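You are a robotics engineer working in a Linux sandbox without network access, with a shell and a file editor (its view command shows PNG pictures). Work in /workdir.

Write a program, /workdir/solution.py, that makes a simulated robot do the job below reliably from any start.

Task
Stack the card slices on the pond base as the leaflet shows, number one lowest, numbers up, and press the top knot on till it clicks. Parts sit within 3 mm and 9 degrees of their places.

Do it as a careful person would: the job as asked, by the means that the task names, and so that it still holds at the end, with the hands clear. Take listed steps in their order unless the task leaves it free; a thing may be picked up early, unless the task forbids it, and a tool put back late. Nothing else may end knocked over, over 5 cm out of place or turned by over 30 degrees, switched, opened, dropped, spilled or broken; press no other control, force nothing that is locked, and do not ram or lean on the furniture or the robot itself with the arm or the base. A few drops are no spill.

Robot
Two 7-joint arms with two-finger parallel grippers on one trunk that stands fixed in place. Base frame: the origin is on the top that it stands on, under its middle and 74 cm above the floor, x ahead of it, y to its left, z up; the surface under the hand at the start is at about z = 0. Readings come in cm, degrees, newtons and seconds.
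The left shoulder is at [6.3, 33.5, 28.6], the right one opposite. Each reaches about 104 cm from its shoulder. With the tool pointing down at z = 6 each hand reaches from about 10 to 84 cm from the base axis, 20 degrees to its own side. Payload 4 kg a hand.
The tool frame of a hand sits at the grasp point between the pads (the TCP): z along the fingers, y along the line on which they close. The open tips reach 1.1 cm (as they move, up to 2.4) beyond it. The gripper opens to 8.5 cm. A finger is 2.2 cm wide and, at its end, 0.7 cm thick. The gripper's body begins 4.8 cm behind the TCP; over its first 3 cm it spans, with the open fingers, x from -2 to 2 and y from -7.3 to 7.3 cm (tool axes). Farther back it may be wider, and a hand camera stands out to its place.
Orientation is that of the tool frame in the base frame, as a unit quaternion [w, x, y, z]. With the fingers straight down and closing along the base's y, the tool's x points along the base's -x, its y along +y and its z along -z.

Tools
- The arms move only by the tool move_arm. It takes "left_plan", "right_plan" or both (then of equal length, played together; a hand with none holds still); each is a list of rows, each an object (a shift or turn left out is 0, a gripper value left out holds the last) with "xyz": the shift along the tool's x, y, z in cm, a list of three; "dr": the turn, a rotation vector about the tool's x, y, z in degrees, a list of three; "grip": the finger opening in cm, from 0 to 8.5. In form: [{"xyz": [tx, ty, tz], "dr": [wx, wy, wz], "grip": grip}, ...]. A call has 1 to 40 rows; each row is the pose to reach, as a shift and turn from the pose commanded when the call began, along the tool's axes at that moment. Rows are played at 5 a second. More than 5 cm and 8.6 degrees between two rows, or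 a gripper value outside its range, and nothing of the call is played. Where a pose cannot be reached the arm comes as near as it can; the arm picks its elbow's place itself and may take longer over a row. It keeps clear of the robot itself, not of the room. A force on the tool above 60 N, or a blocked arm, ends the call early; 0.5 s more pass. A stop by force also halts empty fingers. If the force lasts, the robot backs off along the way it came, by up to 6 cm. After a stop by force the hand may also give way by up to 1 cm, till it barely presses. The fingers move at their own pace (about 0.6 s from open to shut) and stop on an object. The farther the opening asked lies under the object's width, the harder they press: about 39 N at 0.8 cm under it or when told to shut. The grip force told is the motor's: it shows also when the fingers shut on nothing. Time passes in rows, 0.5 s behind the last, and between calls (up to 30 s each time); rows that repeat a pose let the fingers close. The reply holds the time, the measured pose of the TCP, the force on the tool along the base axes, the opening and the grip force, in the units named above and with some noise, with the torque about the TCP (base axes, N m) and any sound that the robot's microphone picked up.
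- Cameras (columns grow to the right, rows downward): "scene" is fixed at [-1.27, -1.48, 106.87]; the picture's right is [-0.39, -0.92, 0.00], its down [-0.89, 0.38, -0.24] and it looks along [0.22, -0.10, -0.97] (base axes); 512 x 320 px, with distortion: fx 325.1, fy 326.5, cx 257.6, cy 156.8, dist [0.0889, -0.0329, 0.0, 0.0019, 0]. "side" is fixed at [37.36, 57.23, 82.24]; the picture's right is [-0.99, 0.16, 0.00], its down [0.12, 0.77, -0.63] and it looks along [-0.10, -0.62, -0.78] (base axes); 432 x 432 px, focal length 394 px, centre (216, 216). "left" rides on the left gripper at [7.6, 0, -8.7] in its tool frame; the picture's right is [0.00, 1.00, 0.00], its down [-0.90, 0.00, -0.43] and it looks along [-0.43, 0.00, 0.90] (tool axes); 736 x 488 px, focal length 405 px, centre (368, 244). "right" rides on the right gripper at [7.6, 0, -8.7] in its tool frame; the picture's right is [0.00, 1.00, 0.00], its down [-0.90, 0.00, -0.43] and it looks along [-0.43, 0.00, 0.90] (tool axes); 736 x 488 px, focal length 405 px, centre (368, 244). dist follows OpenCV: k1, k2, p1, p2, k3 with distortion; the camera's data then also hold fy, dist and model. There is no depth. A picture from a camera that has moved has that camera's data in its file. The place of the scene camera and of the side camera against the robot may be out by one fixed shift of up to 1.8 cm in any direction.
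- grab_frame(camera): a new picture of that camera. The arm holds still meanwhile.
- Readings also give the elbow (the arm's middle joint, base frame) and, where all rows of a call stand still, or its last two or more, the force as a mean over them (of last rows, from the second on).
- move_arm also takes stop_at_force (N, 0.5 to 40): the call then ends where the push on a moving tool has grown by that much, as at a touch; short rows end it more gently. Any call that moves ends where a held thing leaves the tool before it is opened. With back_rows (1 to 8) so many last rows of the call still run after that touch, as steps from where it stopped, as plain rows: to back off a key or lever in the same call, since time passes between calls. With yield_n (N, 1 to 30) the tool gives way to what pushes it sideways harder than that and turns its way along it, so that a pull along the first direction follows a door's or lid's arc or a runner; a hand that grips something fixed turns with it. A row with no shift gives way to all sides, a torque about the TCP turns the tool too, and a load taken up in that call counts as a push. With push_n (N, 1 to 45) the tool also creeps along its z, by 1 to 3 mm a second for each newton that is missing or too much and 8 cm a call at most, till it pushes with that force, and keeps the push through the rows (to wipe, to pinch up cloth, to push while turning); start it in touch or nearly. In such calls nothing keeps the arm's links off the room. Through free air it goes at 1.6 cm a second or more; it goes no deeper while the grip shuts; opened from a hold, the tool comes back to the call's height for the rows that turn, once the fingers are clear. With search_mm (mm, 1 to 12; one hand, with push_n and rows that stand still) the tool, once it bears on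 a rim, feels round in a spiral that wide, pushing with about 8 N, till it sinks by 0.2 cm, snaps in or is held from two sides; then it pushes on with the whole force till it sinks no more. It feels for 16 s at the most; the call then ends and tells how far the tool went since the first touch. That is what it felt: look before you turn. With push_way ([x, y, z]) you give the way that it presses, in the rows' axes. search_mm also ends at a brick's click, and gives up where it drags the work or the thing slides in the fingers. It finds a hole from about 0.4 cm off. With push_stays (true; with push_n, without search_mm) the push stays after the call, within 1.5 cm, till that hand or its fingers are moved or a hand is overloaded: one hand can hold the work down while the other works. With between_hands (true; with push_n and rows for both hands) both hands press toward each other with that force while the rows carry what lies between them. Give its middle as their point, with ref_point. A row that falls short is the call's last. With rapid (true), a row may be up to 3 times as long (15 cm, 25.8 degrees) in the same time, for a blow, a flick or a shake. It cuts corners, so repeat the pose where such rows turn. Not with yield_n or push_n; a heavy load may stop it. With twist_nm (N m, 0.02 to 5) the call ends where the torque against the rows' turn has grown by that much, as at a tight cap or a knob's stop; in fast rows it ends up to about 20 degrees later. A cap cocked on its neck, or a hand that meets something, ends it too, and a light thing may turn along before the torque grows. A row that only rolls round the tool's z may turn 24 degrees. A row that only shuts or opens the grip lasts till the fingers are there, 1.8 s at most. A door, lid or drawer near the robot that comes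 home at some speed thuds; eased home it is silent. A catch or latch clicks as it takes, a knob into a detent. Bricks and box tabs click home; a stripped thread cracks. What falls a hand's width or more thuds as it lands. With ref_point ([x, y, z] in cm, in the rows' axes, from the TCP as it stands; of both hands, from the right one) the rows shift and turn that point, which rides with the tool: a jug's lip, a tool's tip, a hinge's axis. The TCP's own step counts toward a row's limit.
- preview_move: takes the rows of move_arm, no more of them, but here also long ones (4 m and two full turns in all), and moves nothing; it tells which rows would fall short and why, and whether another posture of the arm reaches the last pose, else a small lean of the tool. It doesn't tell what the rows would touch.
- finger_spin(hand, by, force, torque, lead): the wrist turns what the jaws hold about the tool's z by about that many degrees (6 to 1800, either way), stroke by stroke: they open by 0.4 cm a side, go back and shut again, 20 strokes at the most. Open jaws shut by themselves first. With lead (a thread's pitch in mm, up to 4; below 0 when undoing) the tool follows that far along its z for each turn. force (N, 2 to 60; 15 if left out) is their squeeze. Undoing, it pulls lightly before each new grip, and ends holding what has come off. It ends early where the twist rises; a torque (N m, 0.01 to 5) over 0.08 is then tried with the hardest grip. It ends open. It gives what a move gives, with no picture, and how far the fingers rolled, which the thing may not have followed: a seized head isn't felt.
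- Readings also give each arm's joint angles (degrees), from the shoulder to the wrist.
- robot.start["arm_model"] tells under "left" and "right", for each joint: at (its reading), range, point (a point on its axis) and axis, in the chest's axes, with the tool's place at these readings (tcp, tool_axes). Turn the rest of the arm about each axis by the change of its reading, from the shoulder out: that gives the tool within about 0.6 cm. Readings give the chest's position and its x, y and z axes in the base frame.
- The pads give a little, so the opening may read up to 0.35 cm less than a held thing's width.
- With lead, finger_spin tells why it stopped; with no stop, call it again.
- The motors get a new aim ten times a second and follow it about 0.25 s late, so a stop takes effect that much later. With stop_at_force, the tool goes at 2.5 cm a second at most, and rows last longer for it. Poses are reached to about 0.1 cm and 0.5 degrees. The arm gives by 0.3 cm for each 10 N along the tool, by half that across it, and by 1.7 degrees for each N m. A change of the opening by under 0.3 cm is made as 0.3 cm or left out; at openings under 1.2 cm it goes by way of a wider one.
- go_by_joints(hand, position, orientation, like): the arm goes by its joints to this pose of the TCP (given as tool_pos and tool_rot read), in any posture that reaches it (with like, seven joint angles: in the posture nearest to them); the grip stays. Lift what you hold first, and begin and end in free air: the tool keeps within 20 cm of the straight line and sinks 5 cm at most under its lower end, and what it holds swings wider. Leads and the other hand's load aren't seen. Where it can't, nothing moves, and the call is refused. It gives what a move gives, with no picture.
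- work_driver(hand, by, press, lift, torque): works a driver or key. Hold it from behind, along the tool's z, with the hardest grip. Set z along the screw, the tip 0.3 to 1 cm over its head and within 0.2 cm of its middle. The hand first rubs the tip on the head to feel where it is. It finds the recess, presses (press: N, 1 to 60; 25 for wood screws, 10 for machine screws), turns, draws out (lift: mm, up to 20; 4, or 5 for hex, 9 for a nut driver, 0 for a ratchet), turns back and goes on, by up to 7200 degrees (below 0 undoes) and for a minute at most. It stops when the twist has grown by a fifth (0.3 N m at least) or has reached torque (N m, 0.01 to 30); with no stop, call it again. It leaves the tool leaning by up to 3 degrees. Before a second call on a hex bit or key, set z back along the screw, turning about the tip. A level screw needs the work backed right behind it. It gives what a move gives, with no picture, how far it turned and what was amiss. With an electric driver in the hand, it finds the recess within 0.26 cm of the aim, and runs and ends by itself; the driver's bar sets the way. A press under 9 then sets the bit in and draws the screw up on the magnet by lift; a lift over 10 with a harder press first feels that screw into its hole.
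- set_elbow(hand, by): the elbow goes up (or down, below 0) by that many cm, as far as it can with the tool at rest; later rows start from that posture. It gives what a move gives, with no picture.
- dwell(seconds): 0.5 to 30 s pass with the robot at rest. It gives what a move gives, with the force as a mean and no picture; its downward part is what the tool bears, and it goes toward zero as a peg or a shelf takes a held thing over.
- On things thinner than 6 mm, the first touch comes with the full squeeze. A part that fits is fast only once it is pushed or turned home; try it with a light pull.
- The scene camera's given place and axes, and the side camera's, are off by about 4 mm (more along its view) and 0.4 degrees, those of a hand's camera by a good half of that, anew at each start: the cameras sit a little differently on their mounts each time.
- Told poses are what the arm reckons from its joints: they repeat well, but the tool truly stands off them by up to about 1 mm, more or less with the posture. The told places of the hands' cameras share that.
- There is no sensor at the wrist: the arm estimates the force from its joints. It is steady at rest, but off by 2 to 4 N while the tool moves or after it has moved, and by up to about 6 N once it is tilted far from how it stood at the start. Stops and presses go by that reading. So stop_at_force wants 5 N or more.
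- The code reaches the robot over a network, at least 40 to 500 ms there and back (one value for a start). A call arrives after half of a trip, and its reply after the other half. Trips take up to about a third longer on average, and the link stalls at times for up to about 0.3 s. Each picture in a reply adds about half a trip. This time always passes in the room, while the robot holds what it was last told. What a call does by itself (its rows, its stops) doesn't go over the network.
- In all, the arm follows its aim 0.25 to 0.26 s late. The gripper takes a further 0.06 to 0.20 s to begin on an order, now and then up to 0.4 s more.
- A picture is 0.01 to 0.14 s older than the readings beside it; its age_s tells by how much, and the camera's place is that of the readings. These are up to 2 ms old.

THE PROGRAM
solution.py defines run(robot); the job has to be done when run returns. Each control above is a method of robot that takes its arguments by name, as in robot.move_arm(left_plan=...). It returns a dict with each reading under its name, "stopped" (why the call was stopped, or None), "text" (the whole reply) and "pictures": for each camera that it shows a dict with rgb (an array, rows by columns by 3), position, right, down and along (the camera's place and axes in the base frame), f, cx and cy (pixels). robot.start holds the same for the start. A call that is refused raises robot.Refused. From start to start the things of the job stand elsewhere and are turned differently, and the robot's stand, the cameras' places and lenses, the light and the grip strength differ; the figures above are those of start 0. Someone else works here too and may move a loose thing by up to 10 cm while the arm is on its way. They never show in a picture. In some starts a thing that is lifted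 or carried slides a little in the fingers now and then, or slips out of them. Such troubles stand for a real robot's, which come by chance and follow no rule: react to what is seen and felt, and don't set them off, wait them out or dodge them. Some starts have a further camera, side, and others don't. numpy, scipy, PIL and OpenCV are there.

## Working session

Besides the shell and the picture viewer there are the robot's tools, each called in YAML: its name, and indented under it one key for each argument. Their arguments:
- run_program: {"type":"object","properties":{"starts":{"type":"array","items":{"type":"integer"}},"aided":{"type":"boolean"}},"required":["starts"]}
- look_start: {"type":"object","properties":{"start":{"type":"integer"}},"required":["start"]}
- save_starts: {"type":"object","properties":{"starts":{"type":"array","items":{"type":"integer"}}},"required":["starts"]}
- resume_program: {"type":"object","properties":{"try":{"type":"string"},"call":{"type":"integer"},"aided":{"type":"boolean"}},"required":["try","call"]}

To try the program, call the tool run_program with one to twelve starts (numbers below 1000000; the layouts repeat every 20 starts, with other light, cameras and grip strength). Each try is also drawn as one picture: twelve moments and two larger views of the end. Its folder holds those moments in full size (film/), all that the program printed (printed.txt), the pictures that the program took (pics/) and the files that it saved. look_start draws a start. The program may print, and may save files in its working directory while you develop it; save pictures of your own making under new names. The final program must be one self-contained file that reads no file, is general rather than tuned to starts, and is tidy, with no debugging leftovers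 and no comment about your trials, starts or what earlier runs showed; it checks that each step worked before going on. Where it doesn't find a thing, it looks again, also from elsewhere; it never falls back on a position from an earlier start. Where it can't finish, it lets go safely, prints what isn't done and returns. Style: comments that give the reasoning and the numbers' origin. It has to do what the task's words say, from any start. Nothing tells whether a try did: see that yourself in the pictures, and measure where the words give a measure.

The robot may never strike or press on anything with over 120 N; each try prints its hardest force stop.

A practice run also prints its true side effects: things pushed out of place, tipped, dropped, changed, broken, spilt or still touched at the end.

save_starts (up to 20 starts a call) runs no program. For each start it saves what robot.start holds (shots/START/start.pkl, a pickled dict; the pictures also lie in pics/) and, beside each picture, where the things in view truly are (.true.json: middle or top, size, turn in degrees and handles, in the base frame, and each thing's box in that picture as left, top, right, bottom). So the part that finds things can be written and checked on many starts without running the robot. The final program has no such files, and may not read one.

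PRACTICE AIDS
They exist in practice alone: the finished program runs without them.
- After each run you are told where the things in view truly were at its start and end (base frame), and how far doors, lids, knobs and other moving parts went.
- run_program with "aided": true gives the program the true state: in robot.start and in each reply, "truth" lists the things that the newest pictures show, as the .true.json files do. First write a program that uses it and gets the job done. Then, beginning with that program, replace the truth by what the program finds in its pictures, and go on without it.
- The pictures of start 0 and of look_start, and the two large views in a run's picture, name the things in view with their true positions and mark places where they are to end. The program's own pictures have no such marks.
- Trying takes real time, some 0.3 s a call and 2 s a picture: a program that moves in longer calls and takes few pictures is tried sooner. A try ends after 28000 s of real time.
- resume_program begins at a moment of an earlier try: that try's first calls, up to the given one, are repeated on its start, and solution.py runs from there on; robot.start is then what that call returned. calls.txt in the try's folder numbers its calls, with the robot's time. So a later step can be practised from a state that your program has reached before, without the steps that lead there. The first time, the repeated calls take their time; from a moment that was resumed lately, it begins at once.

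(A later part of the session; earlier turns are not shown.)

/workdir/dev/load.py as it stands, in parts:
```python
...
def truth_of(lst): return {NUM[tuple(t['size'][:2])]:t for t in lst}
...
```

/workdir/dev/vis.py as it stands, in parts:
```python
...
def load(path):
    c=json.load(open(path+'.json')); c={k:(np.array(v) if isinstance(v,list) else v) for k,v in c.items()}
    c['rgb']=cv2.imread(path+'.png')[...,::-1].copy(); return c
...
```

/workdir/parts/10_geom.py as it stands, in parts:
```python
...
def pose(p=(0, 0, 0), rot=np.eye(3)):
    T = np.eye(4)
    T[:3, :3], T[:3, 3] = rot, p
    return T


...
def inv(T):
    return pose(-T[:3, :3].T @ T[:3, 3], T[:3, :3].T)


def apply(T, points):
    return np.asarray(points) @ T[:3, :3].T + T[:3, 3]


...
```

run_program:
  starts: [1,2,3,9,11,12]
  aided: true

```text
start 1: the program ran to its end; ended at 303 s after 160 calls; force stops 0; side effects: none; picture: runs/007_start1/film.png
truly, at the start (base frame, cm): body slice middle [27.4, 20.0, 1.4], turned -90.0 degrees; body slice middle [46.9, -12.5, 1.4], turned -90.0 degrees; body slice middle [27.4, -12.5, 1.4], turned -90.0 degrees; body slice middle [48.9, 16.1, 1.4], turned 114.0 degrees; body slice middle [37.4, -12.5, 1.4], turned -90.0 degrees; body slice middle [37.4, 20.0, 1.4], turned -90.0 degrees; neck slice middle [52.5, -27.1, 1.4], turned -95.0 degrees; head slice middle [21.4, 42.9, 0.5], turned -56.0 degrees; beak slice middle [54.3, 41.4, 0.5], turned -47.0 degrees; eye slice middle [28.3, -23.1, 1.4], turned -77.0 degrees; head slice middle [51.3, 32.9, 1.4], turned -33.0 degrees; head slice middle [34.9, -28.2, 1.4], turned -136.0 degrees; top knot middle [52.3, 1.7, 1.8], turned 18.0 degrees; duck model leaflet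 middle [66.7, 2.0, 13.3], turned -90.0 degrees; duck model board middle [37.4, 4.0, 0.5], turned -90.0 degrees; pond base middle [32.9, 4.0, 8.6], turned -90.0 degrees
truly, at the end (base frame, cm): body slice middle [32.9, 4.5, 3.6], turned -90.0 degrees; body slice middle [32.9, 4.4, 4.6], turned -90.0 degrees; body slice middle [32.9, 4.2, 5.6], turned -90.0 degrees; body slice middle [32.9, 3.7, 6.6], turned -90.0 degrees; body slice middle [18.5, 8.3, 0.5], turned -90.0 degrees; body slice middle [37.4, 20.0, 1.4], turned -90.0 degrees; neck slice middle [52.5, -27.1, 1.4], turned -95.0 degrees; head slice middle [21.4, 42.9, 0.5], turned -56.0 degrees; beak slice middle [54.3, 41.4, 0.5], turned -47.0 degrees; eye slice middle [28.3, -23.1, 1.4], turned -77.0 degrees; head slice middle [51.3, 32.9, 1.4], turned -33.0 degrees; head slice middle [34.9, -28.2, 1.4], turned -136.0 degrees; top knot middle [52.1, 2.0, 1.8], turned 112.0 degrees; pond base middle [32.9, 4.0, 8.6], turned -90.0 degrees; duck model board middle [37.4, 4.0, 0.5], turned -90.0 degrees; duck model leaflet middle [66.7, 2.0, 13.3], turned -90.0 degrees

start 2: the program ran to its end; ended at 1053 s after 648 calls; force stops 0; side effects: none; picture: runs/007_start2/film.png
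truly, at the start (base frame, cm): body slice middle [22.4, 20.0, 1.4], turned -90.0 degrees; body slice middle [41.9, -12.5, 1.4], turned -90.0 degrees; body slice middle [22.4, -12.5, 1.4], turned -90.0 degrees; body slice middle [42.5, 13.0, 1.4], turned -149.0 degrees; body slice middle [32.4, -12.5, 1.4], turned -90.0 degrees; body slice middle [32.4, 20.0, 1.4], turned -90.0 degrees; neck slice middle [38.8, -35.0, 0.5], turned -41.0 degrees; head slice middle [22.4, 32.0, 1.4], turned -90.0 degrees; beak slice middle [47.0, 28.1, 1.4], turned -145.0 degrees; eye slice middle [11.9, -23.2, 0.5], turned -81.0 degrees; head slice middle [41.5, 38.5, 1.0], turned -29.0 degrees; head slice middle [42.4, -24.5, 1.4], turned -110.0 degrees; top knot middle [47.1, 4.8, 1.8], turned -36.0 degrees; duck model leaflet middle [61.9, 4.0, 13.3], turned -90.0 degrees; duck model board middle [32.4, 4.0, 0.5], turned -90.0 degrees; pond base middle [27.9, 4.0, 8.6], turned -90.0 degrees
truly, at the end (base frame, cm): body slice middle [27.9, 4.5, 3.6], turned -90.0 degrees; body slice middle [28.0, 4.4, 4.6], turned -90.0 degrees; body slice middle [27.9, 4.1, 5.6], turned -90.0 degrees; body slice middle [27.9, 3.7, 6.6], turned -90.0 degrees; body slice middle [27.9, 3.2, 7.6], turned -90.0 degrees; body slice middle [27.9, 2.7, 8.6], turned -90.0 degrees; neck slice middle [27.9, 6.8, 9.6], turned -90.0 degrees; head slice middle [27.9, 6.8, 10.6], turned -90.0 degrees; beak slice middle [27.9, 7.6, 11.5], turned -92.0 degrees; eye slice middle [27.9, 6.8, 12.5], turned -90.0 degrees; head slice middle [27.9, 6.8, 13.5], turned -89.0 degrees; head slice middle [27.9, 6.8, 14.5], turned -88.0 degrees; top knot middle [27.9, 6.8, 16.4], turned -171.0 degrees

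start 3: the program ran to its end; ended at 949 s after 401 calls; force stops 0; side effects: none; picture: runs/007_start3/film.png
truly, at the start (base frame, cm): body slice middle [27.4, 25.0, 1.4], turned -90.0 degrees; body slice middle [46.9, -7.5, 1.4], turned -90.0 degrees; body slice middle [27.4, -7.5, 1.4], turned -90.0 degrees; body slice middle [47.2, 21.0, 1.4], turned 14.0 degrees; body slice middle [37.4, -7.5, 1.4], turned -90.0 degrees; body slice middle [37.4, 25.0, 1.4], turned -90.0 degrees; neck slice middle [42.9, -24.8, 1.1], turned 133.0 degrees; head slice middle [27.4, 37.0, 1.4], turned -90.0 degrees; beak slice middle [39.4, 48.1, 0.5], turned -158.0 degrees; eye slice middle [23.0, -22.8, 1.4], turned -122.0 degrees; head slice middle [53.2, 40.9, 1.3], turned 165.0 degrees; head slice middle [36.9, -24.4, 1.2], turned 99.0 degrees; top knot middle [52.4, -7.9, 1.8], turned -149.0 degrees; pond base middle [32.9, 9.0, 8.6], turned -90.0 degrees; duck model board middle [37.4, 9.0, 0.5], turned -90.0 degrees; duck model leaflet middle [65.8, 10.2, 13.3], turned -92.0 degrees
truly, at the end (base frame, cm): body slice middle [32.9, 9.5, 3.6], turned -90.0 degrees; body slice middle [32.9, 9.4, 10.3], turned -90.0 degrees; body slice middle [27.4, -7.5, 1.4], turned -90.0 degrees; body slice middle [47.2, 21.0, 1.4], turned 14.0 degrees; body slice middle [37.4, -7.5, 1.4], turned -90.0 degrees; body slice middle [37.4, 25.0, 1.4], turned -90.0 degrees; neck slice middle [42.9, -24.8, 1.1], turned 133.0 degrees; head slice middle [27.4, 37.0, 1.4], turned -90.0 degrees; beak slice middle [39.4, 48.1, 0.5], turned -158.0 degrees; eye slice middle [23.0, -22.8, 1.4], turned -122.0 degrees; head slice middle [53.2, 40.9, 1.3], turned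 165.0 degrees; head slice middle [36.9, -24.4, 1.2], turned 99.0 degrees; top knot middle [52.2, -7.6, 1.8], turned 121.0 degrees

start 9: the program ran to its end; ended at 119 s after 61 calls; force stops 0; side effects: none; picture: runs/007_start9/film.png
truly, at the start (base frame, cm): body slice middle [17.4, 30.0, 1.4], turned -90.0 degrees; body slice middle [36.9, -2.5, 1.4], turned -90.0 degrees; body slice middle [17.4, -2.5, 1.4], turned -90.0 degrees; body slice middle [37.8, 21.6, 1.4], turned -179.0 degrees; body slice middle [27.4, -2.5, 1.4], turned -90.0 degrees; body slice middle [27.4, 30.0, 1.4], turned -90.0 degrees; neck slice middle [44.3, -17.8, 1.0], turned 119.0 degrees; head slice middle [17.4, 42.0, 1.4], turned -90.0 degrees; beak slice middle [44.3, 43.1, 1.1], turned -26.0 degrees; eye slice middle [19.1, -12.0, 1.4], turned 92.0 degrees; head slice middle [35.8, 42.3, 1.4], turned -19.0 degrees; head slice middle [43.3, -9.4, 1.2], turned 98.0 degrees; top knot middle [44.6, 11.1, 0.9], turned -107.0 degrees; duck model leaflet middle [56.9, 14.0, 13.3], turned -90.0 degrees; duck model board middle [27.4, 14.0, 0.5], turned -90.0 degrees; pond base middle [22.9, 14.0, 8.6], turned -90.0 degrees
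truly, at the end (base frame, cm): body slice middle [16.9, 31.6, 1.4], turned -87.0 degrees; body slice middle [36.9, -2.5, 1.4], turned -90.0 degrees; body slice middle [17.4, -2.5, 1.4], turned -90.0 degrees; body slice middle [37.8, 21.6, 1.4], turned -179.0 degrees; body slice middle [27.4, -2.5, 1.4], turned -90.0 degrees; body slice middle [27.4, 30.0, 1.4], turned -90.0 degrees; neck slice middle [44.3, -17.8, 1.0], turned 119.0 degrees; head slice middle [17.4, 42.0, 1.4], turned -90.0 degrees; beak slice middle [44.3, 43.1, 1.1], turned -26.0 degrees; eye slice middle [19.1, -12.0, 1.4], turned 92.0 degrees; head slice middle [35.8, 42.3, 1.4], turned -19.0 degrees; head slice middle [43.3, -9.4, 1.2], turned 98.0 degrees; top knot middle [44.6, 11.1, 0.9], turned -107.0 degrees; pond base middle [22.9, 14.0, 8.6], turned -90.0 degrees; duck model board middle [27.4, 14.0, 0.5], turned -90.0 degrees; duck model leaflet middle [56.9, 14.0, 13.3], turned -90.0 degrees

start 11: the program ran to its end; ended at 1126 s after 656 calls; force stops 0; side effects: none; picture: runs/007_start11/film.png
truly, at the start (base frame, cm): body slice middle [22.4, 30.0, 1.4], turned -90.0 degrees; body slice middle [41.9, -2.5, 1.4], turned -90.0 degrees; body slice middle [22.4, -2.5, 1.4], turned -90.0 degrees; body slice middle [41.9, 30.0, 1.4], turned -90.0 degrees; body slice middle [32.4, -2.5, 1.4], turned -90.0 degrees; body slice middle [32.4, 30.0, 1.4], turned -90.0 degrees; neck slice middle [36.8, -24.7, 0.5], turned -78.0 degrees; head slice middle [22.4, 42.0, 1.4], turned -90.0 degrees; beak slice middle [41.9, 41.5, 1.4], turned -90.0 degrees; eye slice middle [10.2, -7.9, 0.5], turned 100.0 degrees; head slice middle [46.2, 51.6, 0.5], turned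 72.0 degrees; head slice middle [48.8, -16.5, 1.1], turned -159.0 degrees; top knot middle [42.9, 19.8, 1.8], turned 94.0 degrees; duck model leaflet middle [60.7, 11.8, 13.3], turned -93.0 degrees; duck model board middle [32.4, 14.0, 0.5], turned -90.0 degrees; pond base middle [27.9, 14.0, 8.6], turned -90.0 degrees
truly, at the end (base frame, cm): body slice middle [27.9, 14.6, 3.6], turned -90.0 degrees; body slice middle [27.9, 14.5, 4.6], turned -90.0 degrees; body slice middle [27.9, 14.2, 5.6], turned -90.0 degrees; body slice middle [27.9, 13.7, 6.6], turned -90.0 degrees; body slice middle [27.9, 13.3, 7.6], turned -90.0 degrees; body slice middle [27.9, 12.8, 8.6], turned -90.0 degrees; neck slice middle [27.9, 16.9, 9.6], turned -90.0 degrees; head slice middle [27.9, 16.9, 10.6], turned -90.0 degrees; beak slice middle [27.9, 17.7, 11.5], turned -90.0 degrees; eye slice middle [27.9, 16.9, 12.5], turned -90.0 degrees; head slice middle [27.9, 16.8, 13.5], turned -90.0 degrees; head slice middle [27.9, 16.8, 14.5], turned -90.0 degrees; top knot middle [27.9, 16.8, 16.4], turned -41.0 degrees

start 12: the program ran to its end; ended at 4110 s after 2069 calls; force stops 0; side effects: none; picture: runs/007_start12/film.png
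truly, at the start (base frame, cm): body slice middle [27.4, 30.0, 1.4], turned -90.0 degrees; body slice middle [46.9, -2.5, 1.4], turned -90.0 degrees; body slice middle [27.4, -2.5, 1.4], turned -90.0 degrees; body slice middle [52.4, 27.5, 1.4], turned -83.0 degrees; body slice middle [37.4, -2.5, 1.4], turned -90.0 degrees; body slice middle [37.4, 30.0, 1.4], turned -90.0 degrees; neck slice middle [39.9, -14.6, 1.4], turned -3.0 degrees; head slice middle [27.4, 42.0, 1.4], turned -90.0 degrees; beak slice middle [44.6, 41.2, 1.4], turned -114.0 degrees; eye slice middle [30.0, -15.3, 1.4], turned 86.0 degrees; head slice middle [51.7, 51.7, 0.5], turned -11.0 degrees; head slice middle [50.0, -24.7, 0.5], turned -54.0 degrees; top knot middle [54.6, -0.9, 0.9], turned -71.0 degrees; duck model leaflet middle [66.9, 14.0, 13.3], turned -90.0 degrees; duck model board middle [37.4, 14.0, 0.5], turned -90.0 degrees; pond base middle [32.9, 14.0, 8.6], turned -90.0 degrees
truly, at the end (base frame, cm): body slice middle [32.9, 14.4, 3.6], turned -90.0 degrees; body slice middle [32.9, 14.4, 4.6], turned -90.0 degrees; body slice middle [32.9, 14.2, 5.6], turned -90.0 degrees; body slice middle [32.9, 13.6, 6.6], turned -90.0 degrees; body slice middle [32.9, 13.2, 7.6], turned -89.0 degrees; body slice middle [32.9, 12.7, 8.6], turned -90.0 degrees; neck slice middle [32.9, 16.8, 9.6], turned -89.0 degrees; head slice middle [32.9, 16.7, 10.6], turned -90.0 degrees; beak slice middle [32.9, 17.6, 11.5], turned -90.0 degrees; eye slice middle [32.9, 16.8, 12.5], turned -89.0 degrees; head slice middle [32.9, 16.8, 13.5], turned -89.0 degrees; head slice middle [32.9, 16.8, 14.5], turned -89.0 degrees; top knot middle [32.9, 16.8, 16.4], turned 114.0 degrees
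```

```bash
cd /workdir && grep -h -A14 "knot left" runs/007_start2/log.txt runs/007_start11/log.txt | cut -c1-330 | tail -34; for s in 1 2 3 9 11 12; do echo == $s; grep -h "trying again" runs/007_start$s/log.txt | cut -c1-150 | sort | uniq -c; grep -c "lay down" runs/007_start$s/log.txt;  grep -c "replan" runs/007_start$s/log.txt; grep -c "backing" runs/007_start$s/log.txt; grep "thread left" runs/007_start$s/log.txt | awk '{printf "%s ",$3}'; tail -2 runs/007_start$s/log.txt; done
```

```text
  knot left 0.27 [ 0.05 -0.    0.27] [ 3.1 -2.7  7.7]
    [330 move_arm] heard: snap
  push 12 [0.13 0.02 0.14] [ 4.  -3.6 11.8] 
heard: snap ['right_finger_force', 'right_joint angles', 'right_elbow', "right joints allow a turn about the tool's z of", 'chest position', 'chest axes', 'heard', 'truth', 'pictures']
  push 22 [ 0.09 -0.   -0.28] [ 3.5 -3.1 21.2]  ['right_finger_force', 'right_joint angles', 'right_elbow', "right joints allow a turn about the tool's z of", 'chest position', 'chest axes', 'truth', 'pictures']
  push 32 [ 0.11  0.02 -0.31] [ 1.9 -3.9 31.6]  ['right_finger_force', 'right_joint angles', 'right_elbow', "right joints allow a turn about the tool's z of", 'chest position', 'chest axes', 'truth', 'pictures']
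the top knot: the right hand did not arrive (it fell short); trying again
the top knot: it was not found; trying again
the top knot: it was not found; trying again
the top knot: it was not found; trying again
the top knot: it was not found; trying again
the top knot: it was not found; trying again
the top knot: it was not found; trying again
the top knot: it was not found; trying again
the top knot: it was not found; trying again
--
  knot left 0.21 [-0.01 -0.04  0.2 ] [1.4 1.9 8.4]
    [391 move_arm] heard: snap
  push 12 [-0.02 -0.05  0.06] [ 3.2  0.1 13.2] 
heard: snap ['right_finger_force', 'right_joint angles', 'right_elbow', "left joints allow a turn about the tool's z of", 'chest position', 'chest axes', 'heard', 'truth', 'pictures']
  push 22 [-0.04 -0.05 -0.37] [ 4.   3.1 21.1]  ['right_finger_force', 'right_joint angles', 'right_elbow', "left joints allow a turn about the tool's z of", 'chest position', 'chest axes', 'truth', 'pictures']
  push 32 [-0.02 -0.09 -0.5 ] [ 4.1  4.7 32.9]  ['right_finger_force', 'right_joint angles', 'right_elbow', "left joints allow a turn about the tool's z of", 'chest position', 'chest axes', 'truth', 'pictures']
the top knot: the left hand did not arrive (it fell short); trying again
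[436 t=670] PLAN 13 left  at [31.17 31.55  1.68] cost 3.1 lean 3/90
  [438] refit merit 0.00 [31.17 31.55  1.68] tilt 93.4 err [  4.11  15.46 -14.79] yaw -103.6 tilt 93.4/0.0
[473 t=746] PLAN 13 left  at [31.25 31.66  1.67] cost 3.1 lean 3/90
  [475] refit merit 0.00 [31.25 31.66  1.67] tilt 93.3 err [  4.16  15.59 -14.79] yaw -101.1 tilt 93.3/0.0
[510 t=821] PLAN 13 left  at [31.16 31.62  1.63] cost 3.1 lean 3/90
  [512] refit merit 0.00 [31.16 31.62  1.63] tilt 92.5 err [  4.08  15.56 -14.82] yaw -100.3 tilt 92.5/0.0
[547 t=896] PLAN 13 left  at [31.21 31.62  1.64] cost 3.1 lean 3/90
  [549] refit merit 0.00 [31.21 31.62  1.64] tilt 92.8 err [  4.14  15.53 -14.81] yaw -101.5 tilt 92.8/0.0
== 1
      2 slice 5: it is not seen between the fingers; trying again
      1 slice 5: it slipped out of the fingers; trying again
      7 slice 5: no hand can take it where it lies; trying again
1
0
1
0.03 0.02 0.03 0.05 <run_path>.Setback: it would not go on
END calls 160 t 301.8 cpu 56.638786125
== 2
      2 slice 7: it is not seen between the fingers; trying again
      1 slice 7: it slipped out of the fingers; trying again
      9 the top knot: it was not found; trying again
      1 the top knot: the right hand did not arrive (it fell short); trying again
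1
1
0
0.06 0.06 0.10 0.08 0.04 0.08 0.06 0.06 0.05 0.02 0.07 0.07 <run_path>.Setback: it would not go on
END calls 648 t 1052.5 cpu 158.175156451
== 3
      1 slice 2: it slipped out of the fingers; trying again
      9 slice 2: it was not found; trying again
0
1
0
0.02 <run_path>.Setback: it would not go on
END calls 401 t 948.3 cpu 248.031275361
== 9
      1 slice 1: it slipped out of the fingers; trying again
      7 slice 1: no hand can take it where it lies; trying again
      2 slice 1: the fingers did not close on it; trying again
0
2
0
<run_path>.Setback: it would not go on
END calls 61 t 119.2 cpu 63.812431675
== 11
      1 the top knot: it did not stay where it was seen; trying again
      1 the top knot: it slipped out of the fingers; trying again
      1 the top knot: the left hand did not arrive (it fell short); trying again
      6 the top knot: the post is not where it was; trying again
2
6
0
0.03 10.83 0.02 0.08 0.07 0.05 0.07 0.03 0.06 0.20 0.05 0.07 0.03 <run_path>.Setback: it would not go on
END calls 656 t 1125.7 cpu 162.779345118
== 12
      1 slice 12: it is not seen between the fingers; trying again
      3 the top knot: it did not stay where it was seen; trying again
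      6 the top knot: it was not found; trying again
      1 the top knot: the left hand did not arrive (it fell short); trying again
0
1
0
0.07 0.08 0.05 0.03 0.04 0.06 0.04 0.04 0.13 0.09 0.03 0.07 <run_path>.Setback: it would not go on
END calls 2069 t 4109.8 cpu 643.361749222
```

```bash
cd /workdir && for s in 1 2 3 9 11; do echo == $s; grep -h -B7 -A3 "slipped out" runs/007_start$s/log.txt | cut -c1-170; done; echo; grep -B4 -A4 "not seen between" runs/007_start12/log.txt | cut -c1-170; python3 - <<'EOF'
import pickle
for r,a,b,sz in (('007_start2',329,338,[1.8,1.8]),('007_start11',390,399,[1.8,1.8])):
    st,log=pickle.load(open('/workdir/runs/%s/log.pkl'%r,'rb'))
    print([[(t['centre'][2]) for t in rep.get('truth',[]) if t['size'][:2]==sz] for n,name,k,rep in log if a<=n<=b])
EOF
```

```text
== 1
  [146] base q 0.92 [0.62 0.58] moved [-0.04 -0.39  0.16] yaw -90.1 err [-0.04 -0.27  0.14]
  [148] held q 0.18 seen [0.88] shift [ 0.01 -0.   -0.19] turn [-0.59  4.39  0.09] open 4.79 err [-0.05 -0.96  0.56] yaw 0.7 tilt 4.1/4.0
slice 5: it is not seen between the fingers; trying again
  [152] base q 0.90 [0.63 0.59] moved [ 0.01 -0.01  0.01] yaw -90.1 err [-0.03 -0.28  0.16]
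  [154] held q 0.19 seen [0.9] shift [-0.03  0.12  0.04] turn [-1.68  6.57 -1.82] open 4.79 err [ 0.16 -0.93  0.36] yaw 2.6 tilt 6.5/4.0
slice 5: it is not seen between the fingers; trying again
    [157 move_arm] heard: thud | stopped in row 3 (right hand): the held thing left the tool; the commanded pose is now the measured one
slice 5: it slipped out of the fingers; trying again
slice 5: no hand can take it where it lies; trying again
slice 5: no hand can take it where it lies; trying again
slice 5: no hand can take it where it lies; trying again
== 2
  [144] refit merit 0.92 [ 38.63 -35.1   -0.04] tilt 1.2 err [-0.16 -0.09 -0.04] yaw -1.3 tilt 1.2/0.0
  [146] refit merit 0.88 [ 38.7  -34.97   0.19] tilt 0.6 err [-0.1   0.03  0.19] yaw -1.0 tilt 0.6/0.0
  [148] refit merit 0.78 [ 38.69 -34.98   0.2 ] tilt 0.8 err [-0.11  0.03  0.2 ] yaw -0.6 tilt 0.8/0.0
  grip 7 width 3.00 opening 2.96 25.5 [ 0.3 -0.4  0.5]
  [151] held q 0.54 seen [0.84] shift [-0.   -0.   -0.02] turn [-0.23 -0.63 -0.32] open 2.96 err [-0.17  0.05  0.23] yaw -0.2 tilt 1.4/0.0
slice 7: it is not seen between the fingers; trying again
    [153 move_arm] stopped in row 8 (right hand): the held thing left the tool; the commanded pose is now the measured one
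slice 7: it slipped out of the fingers; trying again
[156 t=218] PLAN 7 right  at [ 38.23 -11.07   0.74] cost 3.4 lean 10/10
  [158] refit merit 1.00 [ 38.05 -10.98   0.96] tilt 0.5 err [-0.15  0.01  0.06] yaw -0.8 tilt 0.5/0.0
  [160] refit merit 0.99 [ 38.07 -11.     1.02] tilt 0.8 err [-0.14  0.01  0.12] yaw 0.4 tilt 0.8/0.0
== 3
  [46] refit merit 0.99 [46.93 -5.02  1.05] tilt 0.1 err [0.03 0.08 0.14] yaw 0.1 tilt 0.1/0.0
  grip 2 width 5.06 opening 4.96 36.7 [ 1.2 -0.3  3.3]
  [49] held q 0.96 seen [0.91] shift [0.03 0.04 0.13] turn [-1.87 -0.06 -0.06] open 4.93 err [-0.02  0.07  0.08] yaw 0.4 tilt 1.6/2.0
  [53] base q 0.97 [0.37 0.43] moved [-0.02 -0.   -0.03] yaw -89.8 err [0.01 0.07 0.12]
  [55] held q 0.89 seen [0.91] shift [-0.01  0.    0.02] turn [-0.41  0.22 -0.22] open 4.93 err [0.03 0.08 0.17] yaw 0.2 tilt 0.0/0.0
  [56] above off [ 0.    0.01 -0.01] 0.22 force [ 0.2 -0.1  1.3] q [ 24.  22. -23. 112. -27.  31.  68.]
    [57 move_arm] stopped in row 15 (right hand): the held thing left the tool; the commanded pose is now the measured one
slice 2: it slipped out of the fingers; trying again
slice 2: it was not found; trying again
slice 2: it was not found; trying again
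slice 2: it was not found; trying again
== 9
slice 1: the fingers did not close on it; trying again
[25 t=51] PLAN 1 right  at [17.51 32.08  1.06] cost 4.0 lean 30/30
  [27] refit merit 1.00 [17.65 32.38  1.01] tilt 0.6 err [ 0.16 -0.42  0.14] yaw 0.4 tilt 0.6/0.0
  [29] refit merit 0.83 [17.63 32.51  1.  ] tilt 2.5 err [ 0.15 -0.31  0.  ] yaw 0.4 tilt 2.5/0.0
  [31] refit merit 0.99 [17.62 32.57  1.08] tilt 0.5 err [ 0.14 -0.23  0.16] yaw 0.4 tilt 0.5/0.0
  grip 1 width 3.85 opening 3.48 22.5 [ 0.9 -0.8  5.3]
    [33 move_arm] stopped in row 3 (right hand): the held thing left the tool; the commanded pose is now the measured one
slice 1: it slipped out of the fingers; trying again
[40 t=81] PLAN 1 right RELAY at [16.91 33.46  0.88] cost 6.3 lean 30/30
  [42] refit merit 0.99 [17.22 33.01  1.13] tilt 0.5 err [ 0.07 -0.28  0.24] yaw 0.2 tilt 0.5/0.0
  [44] refit merit 0.88 [17.16 33.04  1.06] tilt 0.8 err [ 0.01 -0.26  0.16] yaw 0.2 tilt 0.8/0.0
== 11
the top knot: the post is not where it was; trying again
  [351] base q 0.38 [0.32 0.32] moved [ 0.1   0.11 -0.1 ] yaw -90.0 err [ 0.09 -0.04  0.07]
the top knot: the post is not where it was; trying again
  [356] base q 0.40 [0.32 0.32] moved [ 0.09  0.09 -0.11] yaw -90.0 err [ 0.09 -0.07  0.07]
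the top knot: the post is not where it was; trying again
  lay down
    [358 move_arm] heard: thud | stopped in row 25 (left hand): the held thing left the tool; the commanded pose is now the measured one
the top knot: it slipped out of the fingers; trying again
  refused by preview left 2.3933333333333335
  refused by preview left 2.12
  refused by preview left 3.3933333333333335

  [258] refit merit 0.94 [ 49.77 -24.76   0.05] tilt 1.6 err [-0.22 -0.05  0.05] yaw -0.2 tilt 1.6/0.0
  [260] refit merit 0.93 [ 49.8  -24.74   0.1 ] tilt 0.7 err [-0.2  -0.03  0.1 ] yaw -0.5 tilt 0.7/0.0
  grip 12 width 3.30 opening 3.23 42.9 [-0.5 -0.5 -0.6]
  [263] held q 0.59 seen [0.81] shift [ 0.02  0.07 -0.06] turn [0.68 0.26 0.93] open 3.23 err [-0.2   0.05  0.11] yaw -0.4 tilt 0.8/0.0
slice 12: it is not seen between the fingers; trying again
  [268] base q 0.93 [1. 1.] moved [-0.26  0.03  0.1 ] yaw -90.0 err [-0.12  0.03  0.08]
  [270] held q 0.70 seen [0.81] shift [ 0.04  0.06 -0.09] turn [1.24 0.74 0.73] open 3.23 err [-0.19  0.11  0.18] yaw 0.1 tilt 1.4/1.0
  [271] above off [ 0.05  0.03 -0.05] 0.21 force [-0.2 -0.3  0.3] q [ 60.  42.  -3.  67.   2.  73. -31.]
  thread left 0.07 [-0.6 -0.9  3. ] off [-0.    0.05  0.05]
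[[16.5], [16.4], [16.4], [16.4], [16.4], [16.4], [16.4], [16.4], [16.4], [16.4]]
[[16.5], [16.4], [16.4], [16.4], [16.4], [16.4], [16.4], [16.4], [16.4], [16.4]]
```

```bash
cd /workdir && cat > tmp/inh.py <<'EOF'
exec(open('/workdir/dev/load.py').read())
np.set_printoptions(precision=2,suppress=True,linewidth=200,floatmode='fixed',sign=' ')
def P(rep,s):
    w,x,y,z=rep[s+'_tool_rot']; return pose(rep[s+'_tool_pos'],Rotation.from_quat([x,y,z,w]).as_matrix())
st,log=pickle.load(open('runs/'+sys.argv[1]+'/log.pkl','rb')); s=sys.argv[2]; k=int(sys.argv[3]); a,b=int(sys.argv[4]),int(sys.argv[5])
print(sys.argv[1:])
for n,name,kw,rep in log:
    if a<=n<=b and name=='move_arm' and s+'_plan' in kw:
        t=truth_of(rep.get('truth',[])).get(k); T=P(rep,s)
        print(n,'t%.1f'%rep['time_s'],'rows',len(kw[s+'_plan']),'tcp',T[:3,3],'op',rep[s+'_opening'],rep[s+'_finger_force'],'F',rep[s+'_contact_force'],t and (t['centre'],t['yaw'],t.get('tilt')),t and apply(inv(T),t['centre']))
EOF
python3 tmp/inh.py 007_start1 right 5 138 159;python3 tmp/inh.py 007_start2 right 7 149 155; python3 tmp/inh.py 007_start3 right 2 47 59; python3 tmp/inh.py 007_start9 right 1 20 35;  python3 tmp/inh.py 007_start11 left 13 355 360
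```

```text
['007_start1', 'right', '5', '138', '159']
138 t268.9 rows 12 tcp [ 37.35 -11.86   3.40] op 6.37 0.0 F [0.1, 0.8, -0.2] ([37.4, -12.5, 1.4], -90.0, 0) [-0.96  0.02  1.87]
140 t271.2 rows 1 tcp [ 37.40 -11.85   3.41] op 4.79 35.3 F [-0.2, 1.0, 2.4] ([37.5, -12.5, 1.4], -90.0, 0) [-0.98  0.06  1.87]
141 t272.8 rows 3 tcp [ 37.37 -11.84   8.43] op 4.79 34.7 F [1.2, -0.3, -1.3] ([37.4, -12.4, 6.4], -90.0, 0) [-0.89 -0.02  1.91]
143 t276.3 rows 8 tcp [ 38.66   4.76  25.08] op 4.79 34.6 F [0.4, -0.5, -0.3] ([38.7, 4.2, 23.1], -90.0, 0) [-0.88 -0.01  1.86]
145 t278.8 rows 3 tcp [ 26.65   4.80  24.72] op 4.79 35.0 F [1.0, -0.7, -0.3] ([26.7, 4.9, 22.4], -91.0, 4) [-0.29 -0.02  2.30]
147 t281.4 rows 2 tcp [ 32.84   3.74  21.07] op 4.79 34.7 F [-0.5, -0.1, -1.1] ([32.9, 3.8, 18.7], -91.0, 4) [-0.33  0.00  2.35]
149 t283.6 rows 2 tcp [ 38.61   4.40  25.21] op 4.79 34.8 F [-0.6, 1.2, -1.2] ([38.6, 4.5, 22.8], -91.0, 4) [-0.30 -0.07  2.39]
151 t286.1 rows 3 tcp [ 26.62   4.45  24.84] op 4.79 35.4 F [-0.4, -0.9, -0.7] ([26.7, 4.5, 22.5], -91.0, 4) [-0.34  0.01  2.32]
153 t288.8 rows 2 tcp [ 32.82   3.71  20.99] op 4.79 34.7 F [-0.2, -0.2, -1.6] ([32.9, 3.8, 18.6], -91.0, 4) [-0.31  0.01  2.37]
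155 t291.1 rows 2 tcp [ 38.64   4.39  25.19] op 4.79 34.9 F [0.9, 1.9, -0.8] ([38.7, 4.5, 22.8], -91.0, 4) [-0.29  0.00  2.38]
157 t293.5 rows 3 tcp [ 26.67   4.43  24.92] op 3.46 0.0 F [-0.1, 0.5, -0.6] ([18.7, 8.2, 0.7], -89.0, 178) [-0.36 -8.77 24.23]
158 t297.9 rows 16 tcp [ 34.99 -44.84  41.86] op 3.46 0.2 F [-0.3, 0.5, 0.2] ([18.5, 8.3, 0.5], -90.0, 180) [ 37.70 -40.87  41.41]
['007_start2', 'right', '7', '149', '155']
149 t207.3 rows 1 tcp [ 38.97 -34.62   2.85] op 2.96 25.5 F [0.3, -0.4, 0.5] ([38.8, -35.0, 0.5], -41.0, 0) [ 0.39  0.02  2.35]
150 t208.5 rows 3 tcp [ 39.03 -34.59   7.87] op 2.96 26.0 F [1.5, -0.2, -2.7] ([38.9, -35.0, 5.6], -41.0, 0) [ 0.35  0.06  2.28]
152 t210.9 rows 8 tcp [ 39.00 -34.71  21.86] op 2.96 25.7 F [0.0, -0.6, -1.4] ([38.9, -35.1, 19.5], -41.0, 0) [ 0.41  0.08  2.36]
153 t213.1 rows 11 tcp [35.89 -5.90 24.30] op 1.76 0.0 F [-0.2, -1.1, -1.8] ([38.2, -11.0, 1.4], -67.0, 0) [  6.15   5.71  22.03]
154 t217.6 rows 15 tcp [ 24.11   3.97  33.89] op 8.52 0.1 F [2.0, -1.3, 0.7] ([38.2, -11.0, 1.4], -67.0, 0) [-24.39   4.74  29.34]
['007_start3', 'right', '2', '47', '59']
47 t81.3 rows 1 tcp [46.94 -9.68  3.57] op 4.96 36.7 F [1.2, -0.3, 3.3] ([47.0, -7.4, 1.4], -90.0, 0) [ 0.91  0.06  3.01]
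48 t82.5 rows 3 tcp [46.91 -9.63  8.51] op 4.93 36.9 F [0.9, -0.5, 1.8] ([47.0, -7.4, 6.3], -91.0, 2) [ 0.85  0.10  3.02]
50 t85.5 rows 9 tcp [ 39.12   6.75  23.58] op 4.93 36.7 F [0.9, 0.9, 1.5] ([39.1, 9.1, 21.3], -90.0, 0) [ 0.91  0.08  3.14]
52 t87.3 rows 3 tcp [ 27.13   6.51  23.89] op 4.93 37.0 F [1.0, 0.3, 1.3] ([27.1, 8.8, 21.6], -90.0, 0) [ 0.86  0.07  3.12]
54 t89.0 rows 2 tcp [ 32.98   7.11  21.17] op 4.93 36.4 F [-0.4, 0.0, 0.9] ([32.9, 9.4, 18.9], -90.0, 0) [ 0.87  0.03  3.11]
56 t90.1 rows 1 tcp [ 33.00   7.13  19.76] op 4.93 36.4 F [0.2, -0.1, 1.3] ([32.9, 9.4, 17.5], -90.0, 1) [ 0.88  0.02  3.08]
57 t93.9 rows 27 tcp [ 33.37   7.08  13.15] op 3.77 0.4 F [1.1, -0.2, 3.7] ([32.9, 9.5, 10.5], -90.0, 8) [ 0.81 -0.35  3.51]
58 t94.7 rows 1 tcp [ 33.35   7.08  13.13] op 3.77 0.6 F [1.6, -0.3, 3.5] ([32.9, 9.5, 10.5], -90.0, 7) [ 0.82 -0.33  3.49]
59 t96.3 rows 5 tcp [ 33.28   7.08  21.67] op 3.71 0.0 F [0.1, 0.0, 0.9] ([32.9, 9.4, 10.3], -90.0, 6) [-3.55  0.01 11.06]
['007_start9', 'right', '1', '20', '35']
20 t46.7 rows 12 tcp [ 17.57  26.57   3.71] op 4.52 0.1 F [2.1, 0.1, -0.4] ([17.4, 30.0, 1.4], -90.0, 0) [ 2.47 -0.19  3.32]
22 t47.9 rows 1 tcp [ 17.58  26.75   4.25] op 1.64 0.1 F [0.8, -0.1, 6.6] ([17.5, 30.5, 1.4], -90.0, 0) [ 2.56 -0.10  3.95]
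23 t48.7 rows 1 tcp [ 17.58  26.75   4.25] op 1.64 0.2 F [0.7, 0.1, 6.4] ([17.5, 30.5, 1.4], -90.0, 0) [ 2.56 -0.10  3.95]
24 t51.0 rows 9 tcp [ 17.62  26.68  21.30] op 1.61 0.0 F [2.0, -1.5, 0.0] ([17.5, 30.5, 1.4], -90.0, 0) [-3.00 -0.23 20.04]
26 t53.8 rows 2 tcp [ 17.46  21.25  14.95] op 5.43 0.0 F [0.1, -0.9, 0.9] ([17.5, 30.5, 1.4], -90.0, 0) [  1.31   0.03  16.35]
28 t55.5 rows 2 tcp [ 17.58  25.58   7.94] op 5.41 0.1 F [2.6, 0.7, -0.2] ([17.5, 30.5, 1.4], -90.0, 0) [ 1.08 -0.06  8.11]
30 t58.9 rows 12 tcp [ 17.60  28.01   3.38] op 5.41 0.0 F [0.9, -0.3, 2.4] ([17.5, 30.5, 1.4], -90.0, 0) [ 1.06 -0.08  3.00]
32 t60.0 rows 1 tcp [ 17.64  28.12   3.73] op 3.48 22.5 F [0.9, -0.8, 5.3] ([17.6, 30.9, 1.4], -90.0, 1) [ 1.08 -0.03  3.46]
33 t61.0 rows 3 tcp [ 17.60  27.95   6.92] op 2.52 0.0 F [2.4, 0.7, -0.8] ([17.2, 31.0, 1.4], -89.0, 0) [-0.38 -0.40  6.30]
34 t61.8 rows 1 tcp [ 17.60  27.97   6.93] op 2.52 0.0 F [1.7, -0.4, 2.0] ([17.2, 31.0, 1.4], -89.0, 0) [-0.41 -0.40  6.29]
35 t63.9 rows 8 tcp [ 17.66  27.97  21.75] op 2.52 0.1 F [2.2, -0.8, -0.5] ([17.2, 31.0, 1.4], -89.0, 0) [-8.35 -0.51 18.80]
['007_start11', 'left', '13', '355', '360']
355 t519.8 rows 3 tcp [ 21.96  25.76  15.61] op 1.76 19.9 F [1.8, 2.2, 3.2] ([21.9, 23.9, 15.7], 65.0, 2) [ 0.21 -0.05  1.85]
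357 t522.4 rows 8 tcp [ 21.91  25.75  31.07] op 1.76 19.4 F [-1.0, 1.1, -0.5] ([21.9, 24.0, 31.2], 65.0, 2) [ 0.16  0.01  1.75]
358 t528.1 rows 26 tcp [ 36.52  29.82  11.46] op 0.47 0.0 F [0.3, -1.9, 1.5] ([30.3, 26.2, 1.8], 145.0, 97) [-0.15  6.98  9.81]
359 t529.0 rows 1 tcp [ 36.50  29.82  11.48] op 0.47 0.0 F [-0.7, -1.2, 0.0] ([30.0, 26.0, 1.8], 138.0, 90) [-0.19  7.34  9.83]
360 t530.8 rows 6 tcp [ 36.51  29.81  21.71] op 0.47 0.1 F [0.5, -0.4, -0.9] ([30.0, 26.0, 1.8], 138.0, 90) [  1.51   7.36  19.92]
```

```bash
cd /workdir
python3 - <<'EOF'
import pickle
st,log=pickle.load(open('/workdir/runs/007_start3/log.pkl','rb'))
for n,name,k,rep in log:
    if n in (56,57,58,59): print(n,rep['right_joint angles'],rep['right_tool_rot'],rep['right_elbow'],rep['right_moment'])
EOF
grep PLAN runs/007_start3/log.txt; grep -A3 "PLAN 13" runs/007_start12/log.txt | cut -c1-150 | head -24; ls runs/007_start1/pics | tail -8
```

```text
56 [23.9, 22.3, -23.0, 111.7, -27.2, 31.4, 67.9] [-0.192, 0.682, 0.687, 0.164] [20.6, -27.22, 67.6] [-0.16, -0.07, -0.02]
57 [21.5, 31.0, -27.0, 116.2, -29.1, 18.8, 74.0] [-0.191, 0.682, 0.686, 0.167] [26.2, -25.68, 64.81] [-0.45, -0.19, 0.04]
58 [21.5, 31.0, -26.9, 116.3, -29.1, 18.7, 73.9] [-0.191, 0.682, 0.686, 0.167] [26.08, -25.69, 64.79] [-0.43, -0.19, 0.03]
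59 [23.1, 20.5, -23.5, 110.0, -25.7, 34.3, 65.7] [-0.191, 0.682, 0.686, 0.167] [19.6, -27.89, 68.09] [-0.17, -0.09, -0.17]
[15 t=28] PLAN 1 right  at [27.36 27.15  0.9 ] cost 1.8 lean 30/30
[36 t=64] PLAN 2 right  at [46.86 -4.95  1.22] cost 0.6 lean 12/10
[40 t=68] PLAN 2 right  at [46.93 -5.01  1.08] cost 4.0 lean 31/30
[277 t=410] PLAN 13 left  at [53.7  -1.3   0.84] cost 2.4 lean 11/80
  [279] refit merit 0.98 [53.67 -1.38  0.69] tilt 87.2 err [ 0.08 -0.05 -0.15] yaw 67.5 tilt 87.2/88.0
  replan 0.9792188419692703 0.1936725420154633 3.6581501864873807
  refused by preview left 2.3933333333333335
--
[282 t=414] PLAN 13 left RELAY at [53.67 -1.38  0.69] cost 5.9 lean 0/3
  [284] refit merit 1.00 [53.72 -1.38  0.65] tilt 85.6 err [ 0.14 -0.07 -0.17] yaw 84.3 tilt 85.6/88.0
  [286] refit merit 0.99 [53.71 -1.38  0.7 ] tilt 85.9 err [ 0.13 -0.06 -0.13] yaw 74.5 tilt 85.9/88.0
  [288] refit merit 0.86 [53.72 -1.38  0.73] tilt 86.9 err [ 0.13 -0.06 -0.11] yaw 68.7 tilt 86.9/88.0
--
[346 t=541] PLAN 13 left RELAY at [39.96 30.68  2.18] cost 4.9 lean 0/32
  [348] refit merit 0.00 [39.96 30.68  2.18] tilt 122.0 err [  7.16  14.81 -14.81] yaw 152.0 tilt 122.0/0.0
[381 t=611] PLAN 13 left RELAY at [39.44 31.03  2.21] cost 3.3 lean 0/33
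  [383] refit merit 0.00 [39.44 31.03  2.21] tilt 123.3 err [  7.17  14.9  -14.8 ] yaw 111.8 tilt 123.3/0.0
[418 t=692] PLAN 13 left RELAY at [39.97 30.8   2.17] cost 5.1 lean 0/32
  [420] refit merit 0.00 [39.97 30.8   2.17] tilt 121.7 err [  7.19  14.92 -14.81] yaw 151.4 tilt 121.7/0.0
[454 t=765] PLAN 13 left RELAY at [39.48 30.92  2.18] cost 3.4 lean 0/33
  [456] refit merit 0.00 [39.48 30.92  2.18] tilt 122.9 err [  7.21  14.8  -14.81] yaw 112.1 tilt 122.9/0.0
[490 t=838] PLAN 13 left RELAY at [39.93 30.66  2.17] cost 5.0 lean 0/32
  [492] refit merit 0.00 [39.93 30.66  2.17] tilt 122.4 err [  7.14  14.78 -14.82] yaw 151.5 tilt 122.4/0.0
[525 t=910] PLAN 13 left RELAY at [39.43 30.95  2.18] cost 3.2 lean 0/33
  [527] refit merit 0.00 [39.43 30.95  2.18] tilt 123.3 err [  7.17  14.82 -14.82] yaw 111.7 tilt 123.3/0.0
    [545 move_arm] stops so far: 1 | stopped in row 12 (right hand): the arm was blocked; the commanded pose is now the measured one
    [546 move_arm] stops so far: 1
184_right.json
184_right.png
186_right.json
186_right.png
188_right.json
188_right.png
193_left.json
193_left.png
```

```bash
cd /workdir && python3 - <<'EOF'
import pickle
st,log=pickle.load(open('/workdir/runs/007_start12/log.pkl','rb'))
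for n,name,k,rep in log:
    if 536<=n<=550 and 'right_tool_pos' in rep: print(n,name,[(a,len(b)) for a,b in k.items() if 'plan' in a],rep['right_tool_pos'],rep['right_joint angles'],rep['right_elbow'],rep['right_contact_force'],rep['left_tool_pos'])
import numpy as np
for r in (1,2,3,9,11,12):
    st,log=pickle.load(open('/workdir/runs/007_start%d/log.pkl'%r,'rb'))
    for s in ('left','right'):
        e=np.array([rep[s+'_elbow']+rep[s+'_joint angles'] for n,name,k,rep in log if s+'_elbow' in rep][3:]); print(r,s,e.min(0),e.max(0))
EOF
grep -c blocked runs/007_*/log.txt
```

```text
536 move_arm [('left_plan', 4)] [35.1, -45.06, 41.87] [-71.3, 2.2, -50.3, 84.6, 1.8, 93.9, 81.1] [5.6, -34.29, 70.61] [-0.6, 0.3, -0.8] [23.92, 18.04, 33.95]
538 move_arm [('left_plan', 13)] [35.1, -45.06, 41.88] [-71.3, 2.2, -50.3, 84.7, 1.8, 93.9, 81.1] [5.6, -34.29, 70.61] [-0.7, 0.2, -0.7] [41.9, 0.03, 34.01]
540 move_arm [('left_plan', 14)] [35.1, -45.05, 41.88] [-71.3, 2.2, -50.3, 84.6, 1.8, 93.9, 81.1] [5.6, -34.29, 70.61] [-0.8, -0.6, -0.6] [35.01, 45.03, 41.97]
541 move_arm [('right_plan', 14)] [42.09, -0.03, 33.8] [10.3, 26.6, -52.5, 77.3, 23.9, 78.8, -21.3] [24.2, -30.49, 66.39] [-0.3, -1.2, -1.0] [35.02, 45.04, 41.96]
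543 move_arm [('right_plan', 13)] [24.04, 3.91, 33.83] [8.0, 29.4, -80.8, 87.7, 25.0, 80.7, 31.4] [26.0, -31.29, 65.59] [0.7, -0.6, -2.8] [35.03, 45.03, 41.96]
545 move_arm [('right_plan', 15)] [40.37, -29.48, 39.3] [-59.8, 24.2, -93.6, 86.2, 22.7, 92.3, 47.5] [13.31, -48.0, 67.2] [0.5, 1.0, -1.7] [35.04, 45.01, 41.95]
546 move_arm [('right_plan', 7)] [33.08, -11.97, 33.74] [-38.0, 20.1, -91.1, 98.4, 15.5, 75.9, 35.0] [16.2, -42.51, 68.3] [-0.5, -0.9, -2.0] [35.02, 45.03, 41.96]
548 move_arm [('right_plan', 4)] [27.03, -16.07, 33.9] [-54.4, 26.3, -114.4, 106.1, 18.2, 80.4, 46.8] [15.4, -48.61, 66.58] [0.2, -0.4, -1.2] [35.04, 45.02, 41.95]
549 move_arm [('right_plan', 11)] [42.15, -24.09, 33.74] [-52.0, 16.2, -78.5, 96.1, 14.0, 73.3, 11.7] [12.01, -42.41, 69.2] [-0.6, 0.7, -1.9] [35.03, 45.02, 41.97]
1 left [   5.21   21.59   60.39  -51.7    -0.8   -52.7    79.2   -13.1    23.9
 -122.6 ] [ 32.4   36.92  70.7   25.9   41.4   -2.9  110.2   36.6   94.4  157.2 ]
1 right [  4.89 -33.61  49.78  -6.9   -1.6  -15.4   54.3  -18.9    0.5  -75.1 ] [ 32.4    2.8   70.71  84.2   59.6   24.3  141.9    7.2   94.4  116.7 ]
2 left [ -3.01   1.91  51.41 -34.6  -11.9  -43.9   55.8  -45.1   25.5  -13.5 ] [ 32.21  38.71  70.72  65.5   57.4   30.8  131.7   47.3   94.5  153.4 ]
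2 right [ -1.51 -41.1   41.5  -69.   -12.7  -64.7   36.6  -17.1   24.3  -52.5 ] [ 39.19   6.3   70.72 101.6   72.3   69.1  134.8   70.2  112.6  162.1 ]
3 left [ -3.29  26.11  67.99 -35.5  -12.4  -49.4   77.5  -13.8   71.9  -11.6 ] [ 19.7   39.5   70.72  31.6   21.     5.4  110.2   11.    94.5  152.7 ]
3 right [ -2.2  -38.99  56.42 -17.9  -11.3  -31.7   78.   -38.     1.5   -7.4 ] [ 36.41  -8.89  70.73  52.1   48.8   22.1  119.3    6.1   94.2  149.7 ]
9 left [ -1.1   33.01  69.9   -0.6  -10.9   -3.7   86.3   -8.7   74.7   59.9 ] [  7.11  36.8   70.71  28.5    1.3   26.8  110.5    0.4   94.1  116.5 ]
9 right [  4.99 -33.61  56.7  -24.6   -1.3  -28.8   76.    -7.1   -3.    -2.4 ] [ 20.81  -4.2   70.71  67.7   48.3    8.   111.1   18.9   94.6  141.8 ]
11 left [ -3.01   5.59  38.8  -51.2  -12.   -48.7   77.4  -51.6   16.2  -92.  ] [ 39.52  65.1   70.72  66.    75.8   42.1  138.6   38.5  109.1  148.6 ]
11 right [ -2.   -35.9   52.09 -18.6  -11.1  -27.6   30.5  -29.9   22.   -29.9 ] [ 36.1   -0.29  70.72  74.5   55.9   31.9  126.4   51.1  110.   150.  ]
12 left [ -3.93  14.2   46.11 -54.3  -13.6  -58.    48.8  -59.4   22.   -93.4 ] [ 40.    59.61  70.73  38.    65.4    7.2  137.    40.3   94.5  145.4 ]
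12 right [  -4.5   -48.61   54.51  -96.2   -15.8  -116.5    44.    -27.2     3.2
  -76.9 ] [ 34.31  -6.21  70.72  65.    52.2   19.   128.    32.    98.8  148.7 ]
runs/007_start1/log.txt:0
runs/007_start11/log.txt:0
runs/007_start12/log.txt:37
runs/007_start2/log.txt:0
runs/007_start3/log.txt:0
runs/007_start9/log.txt:0
```

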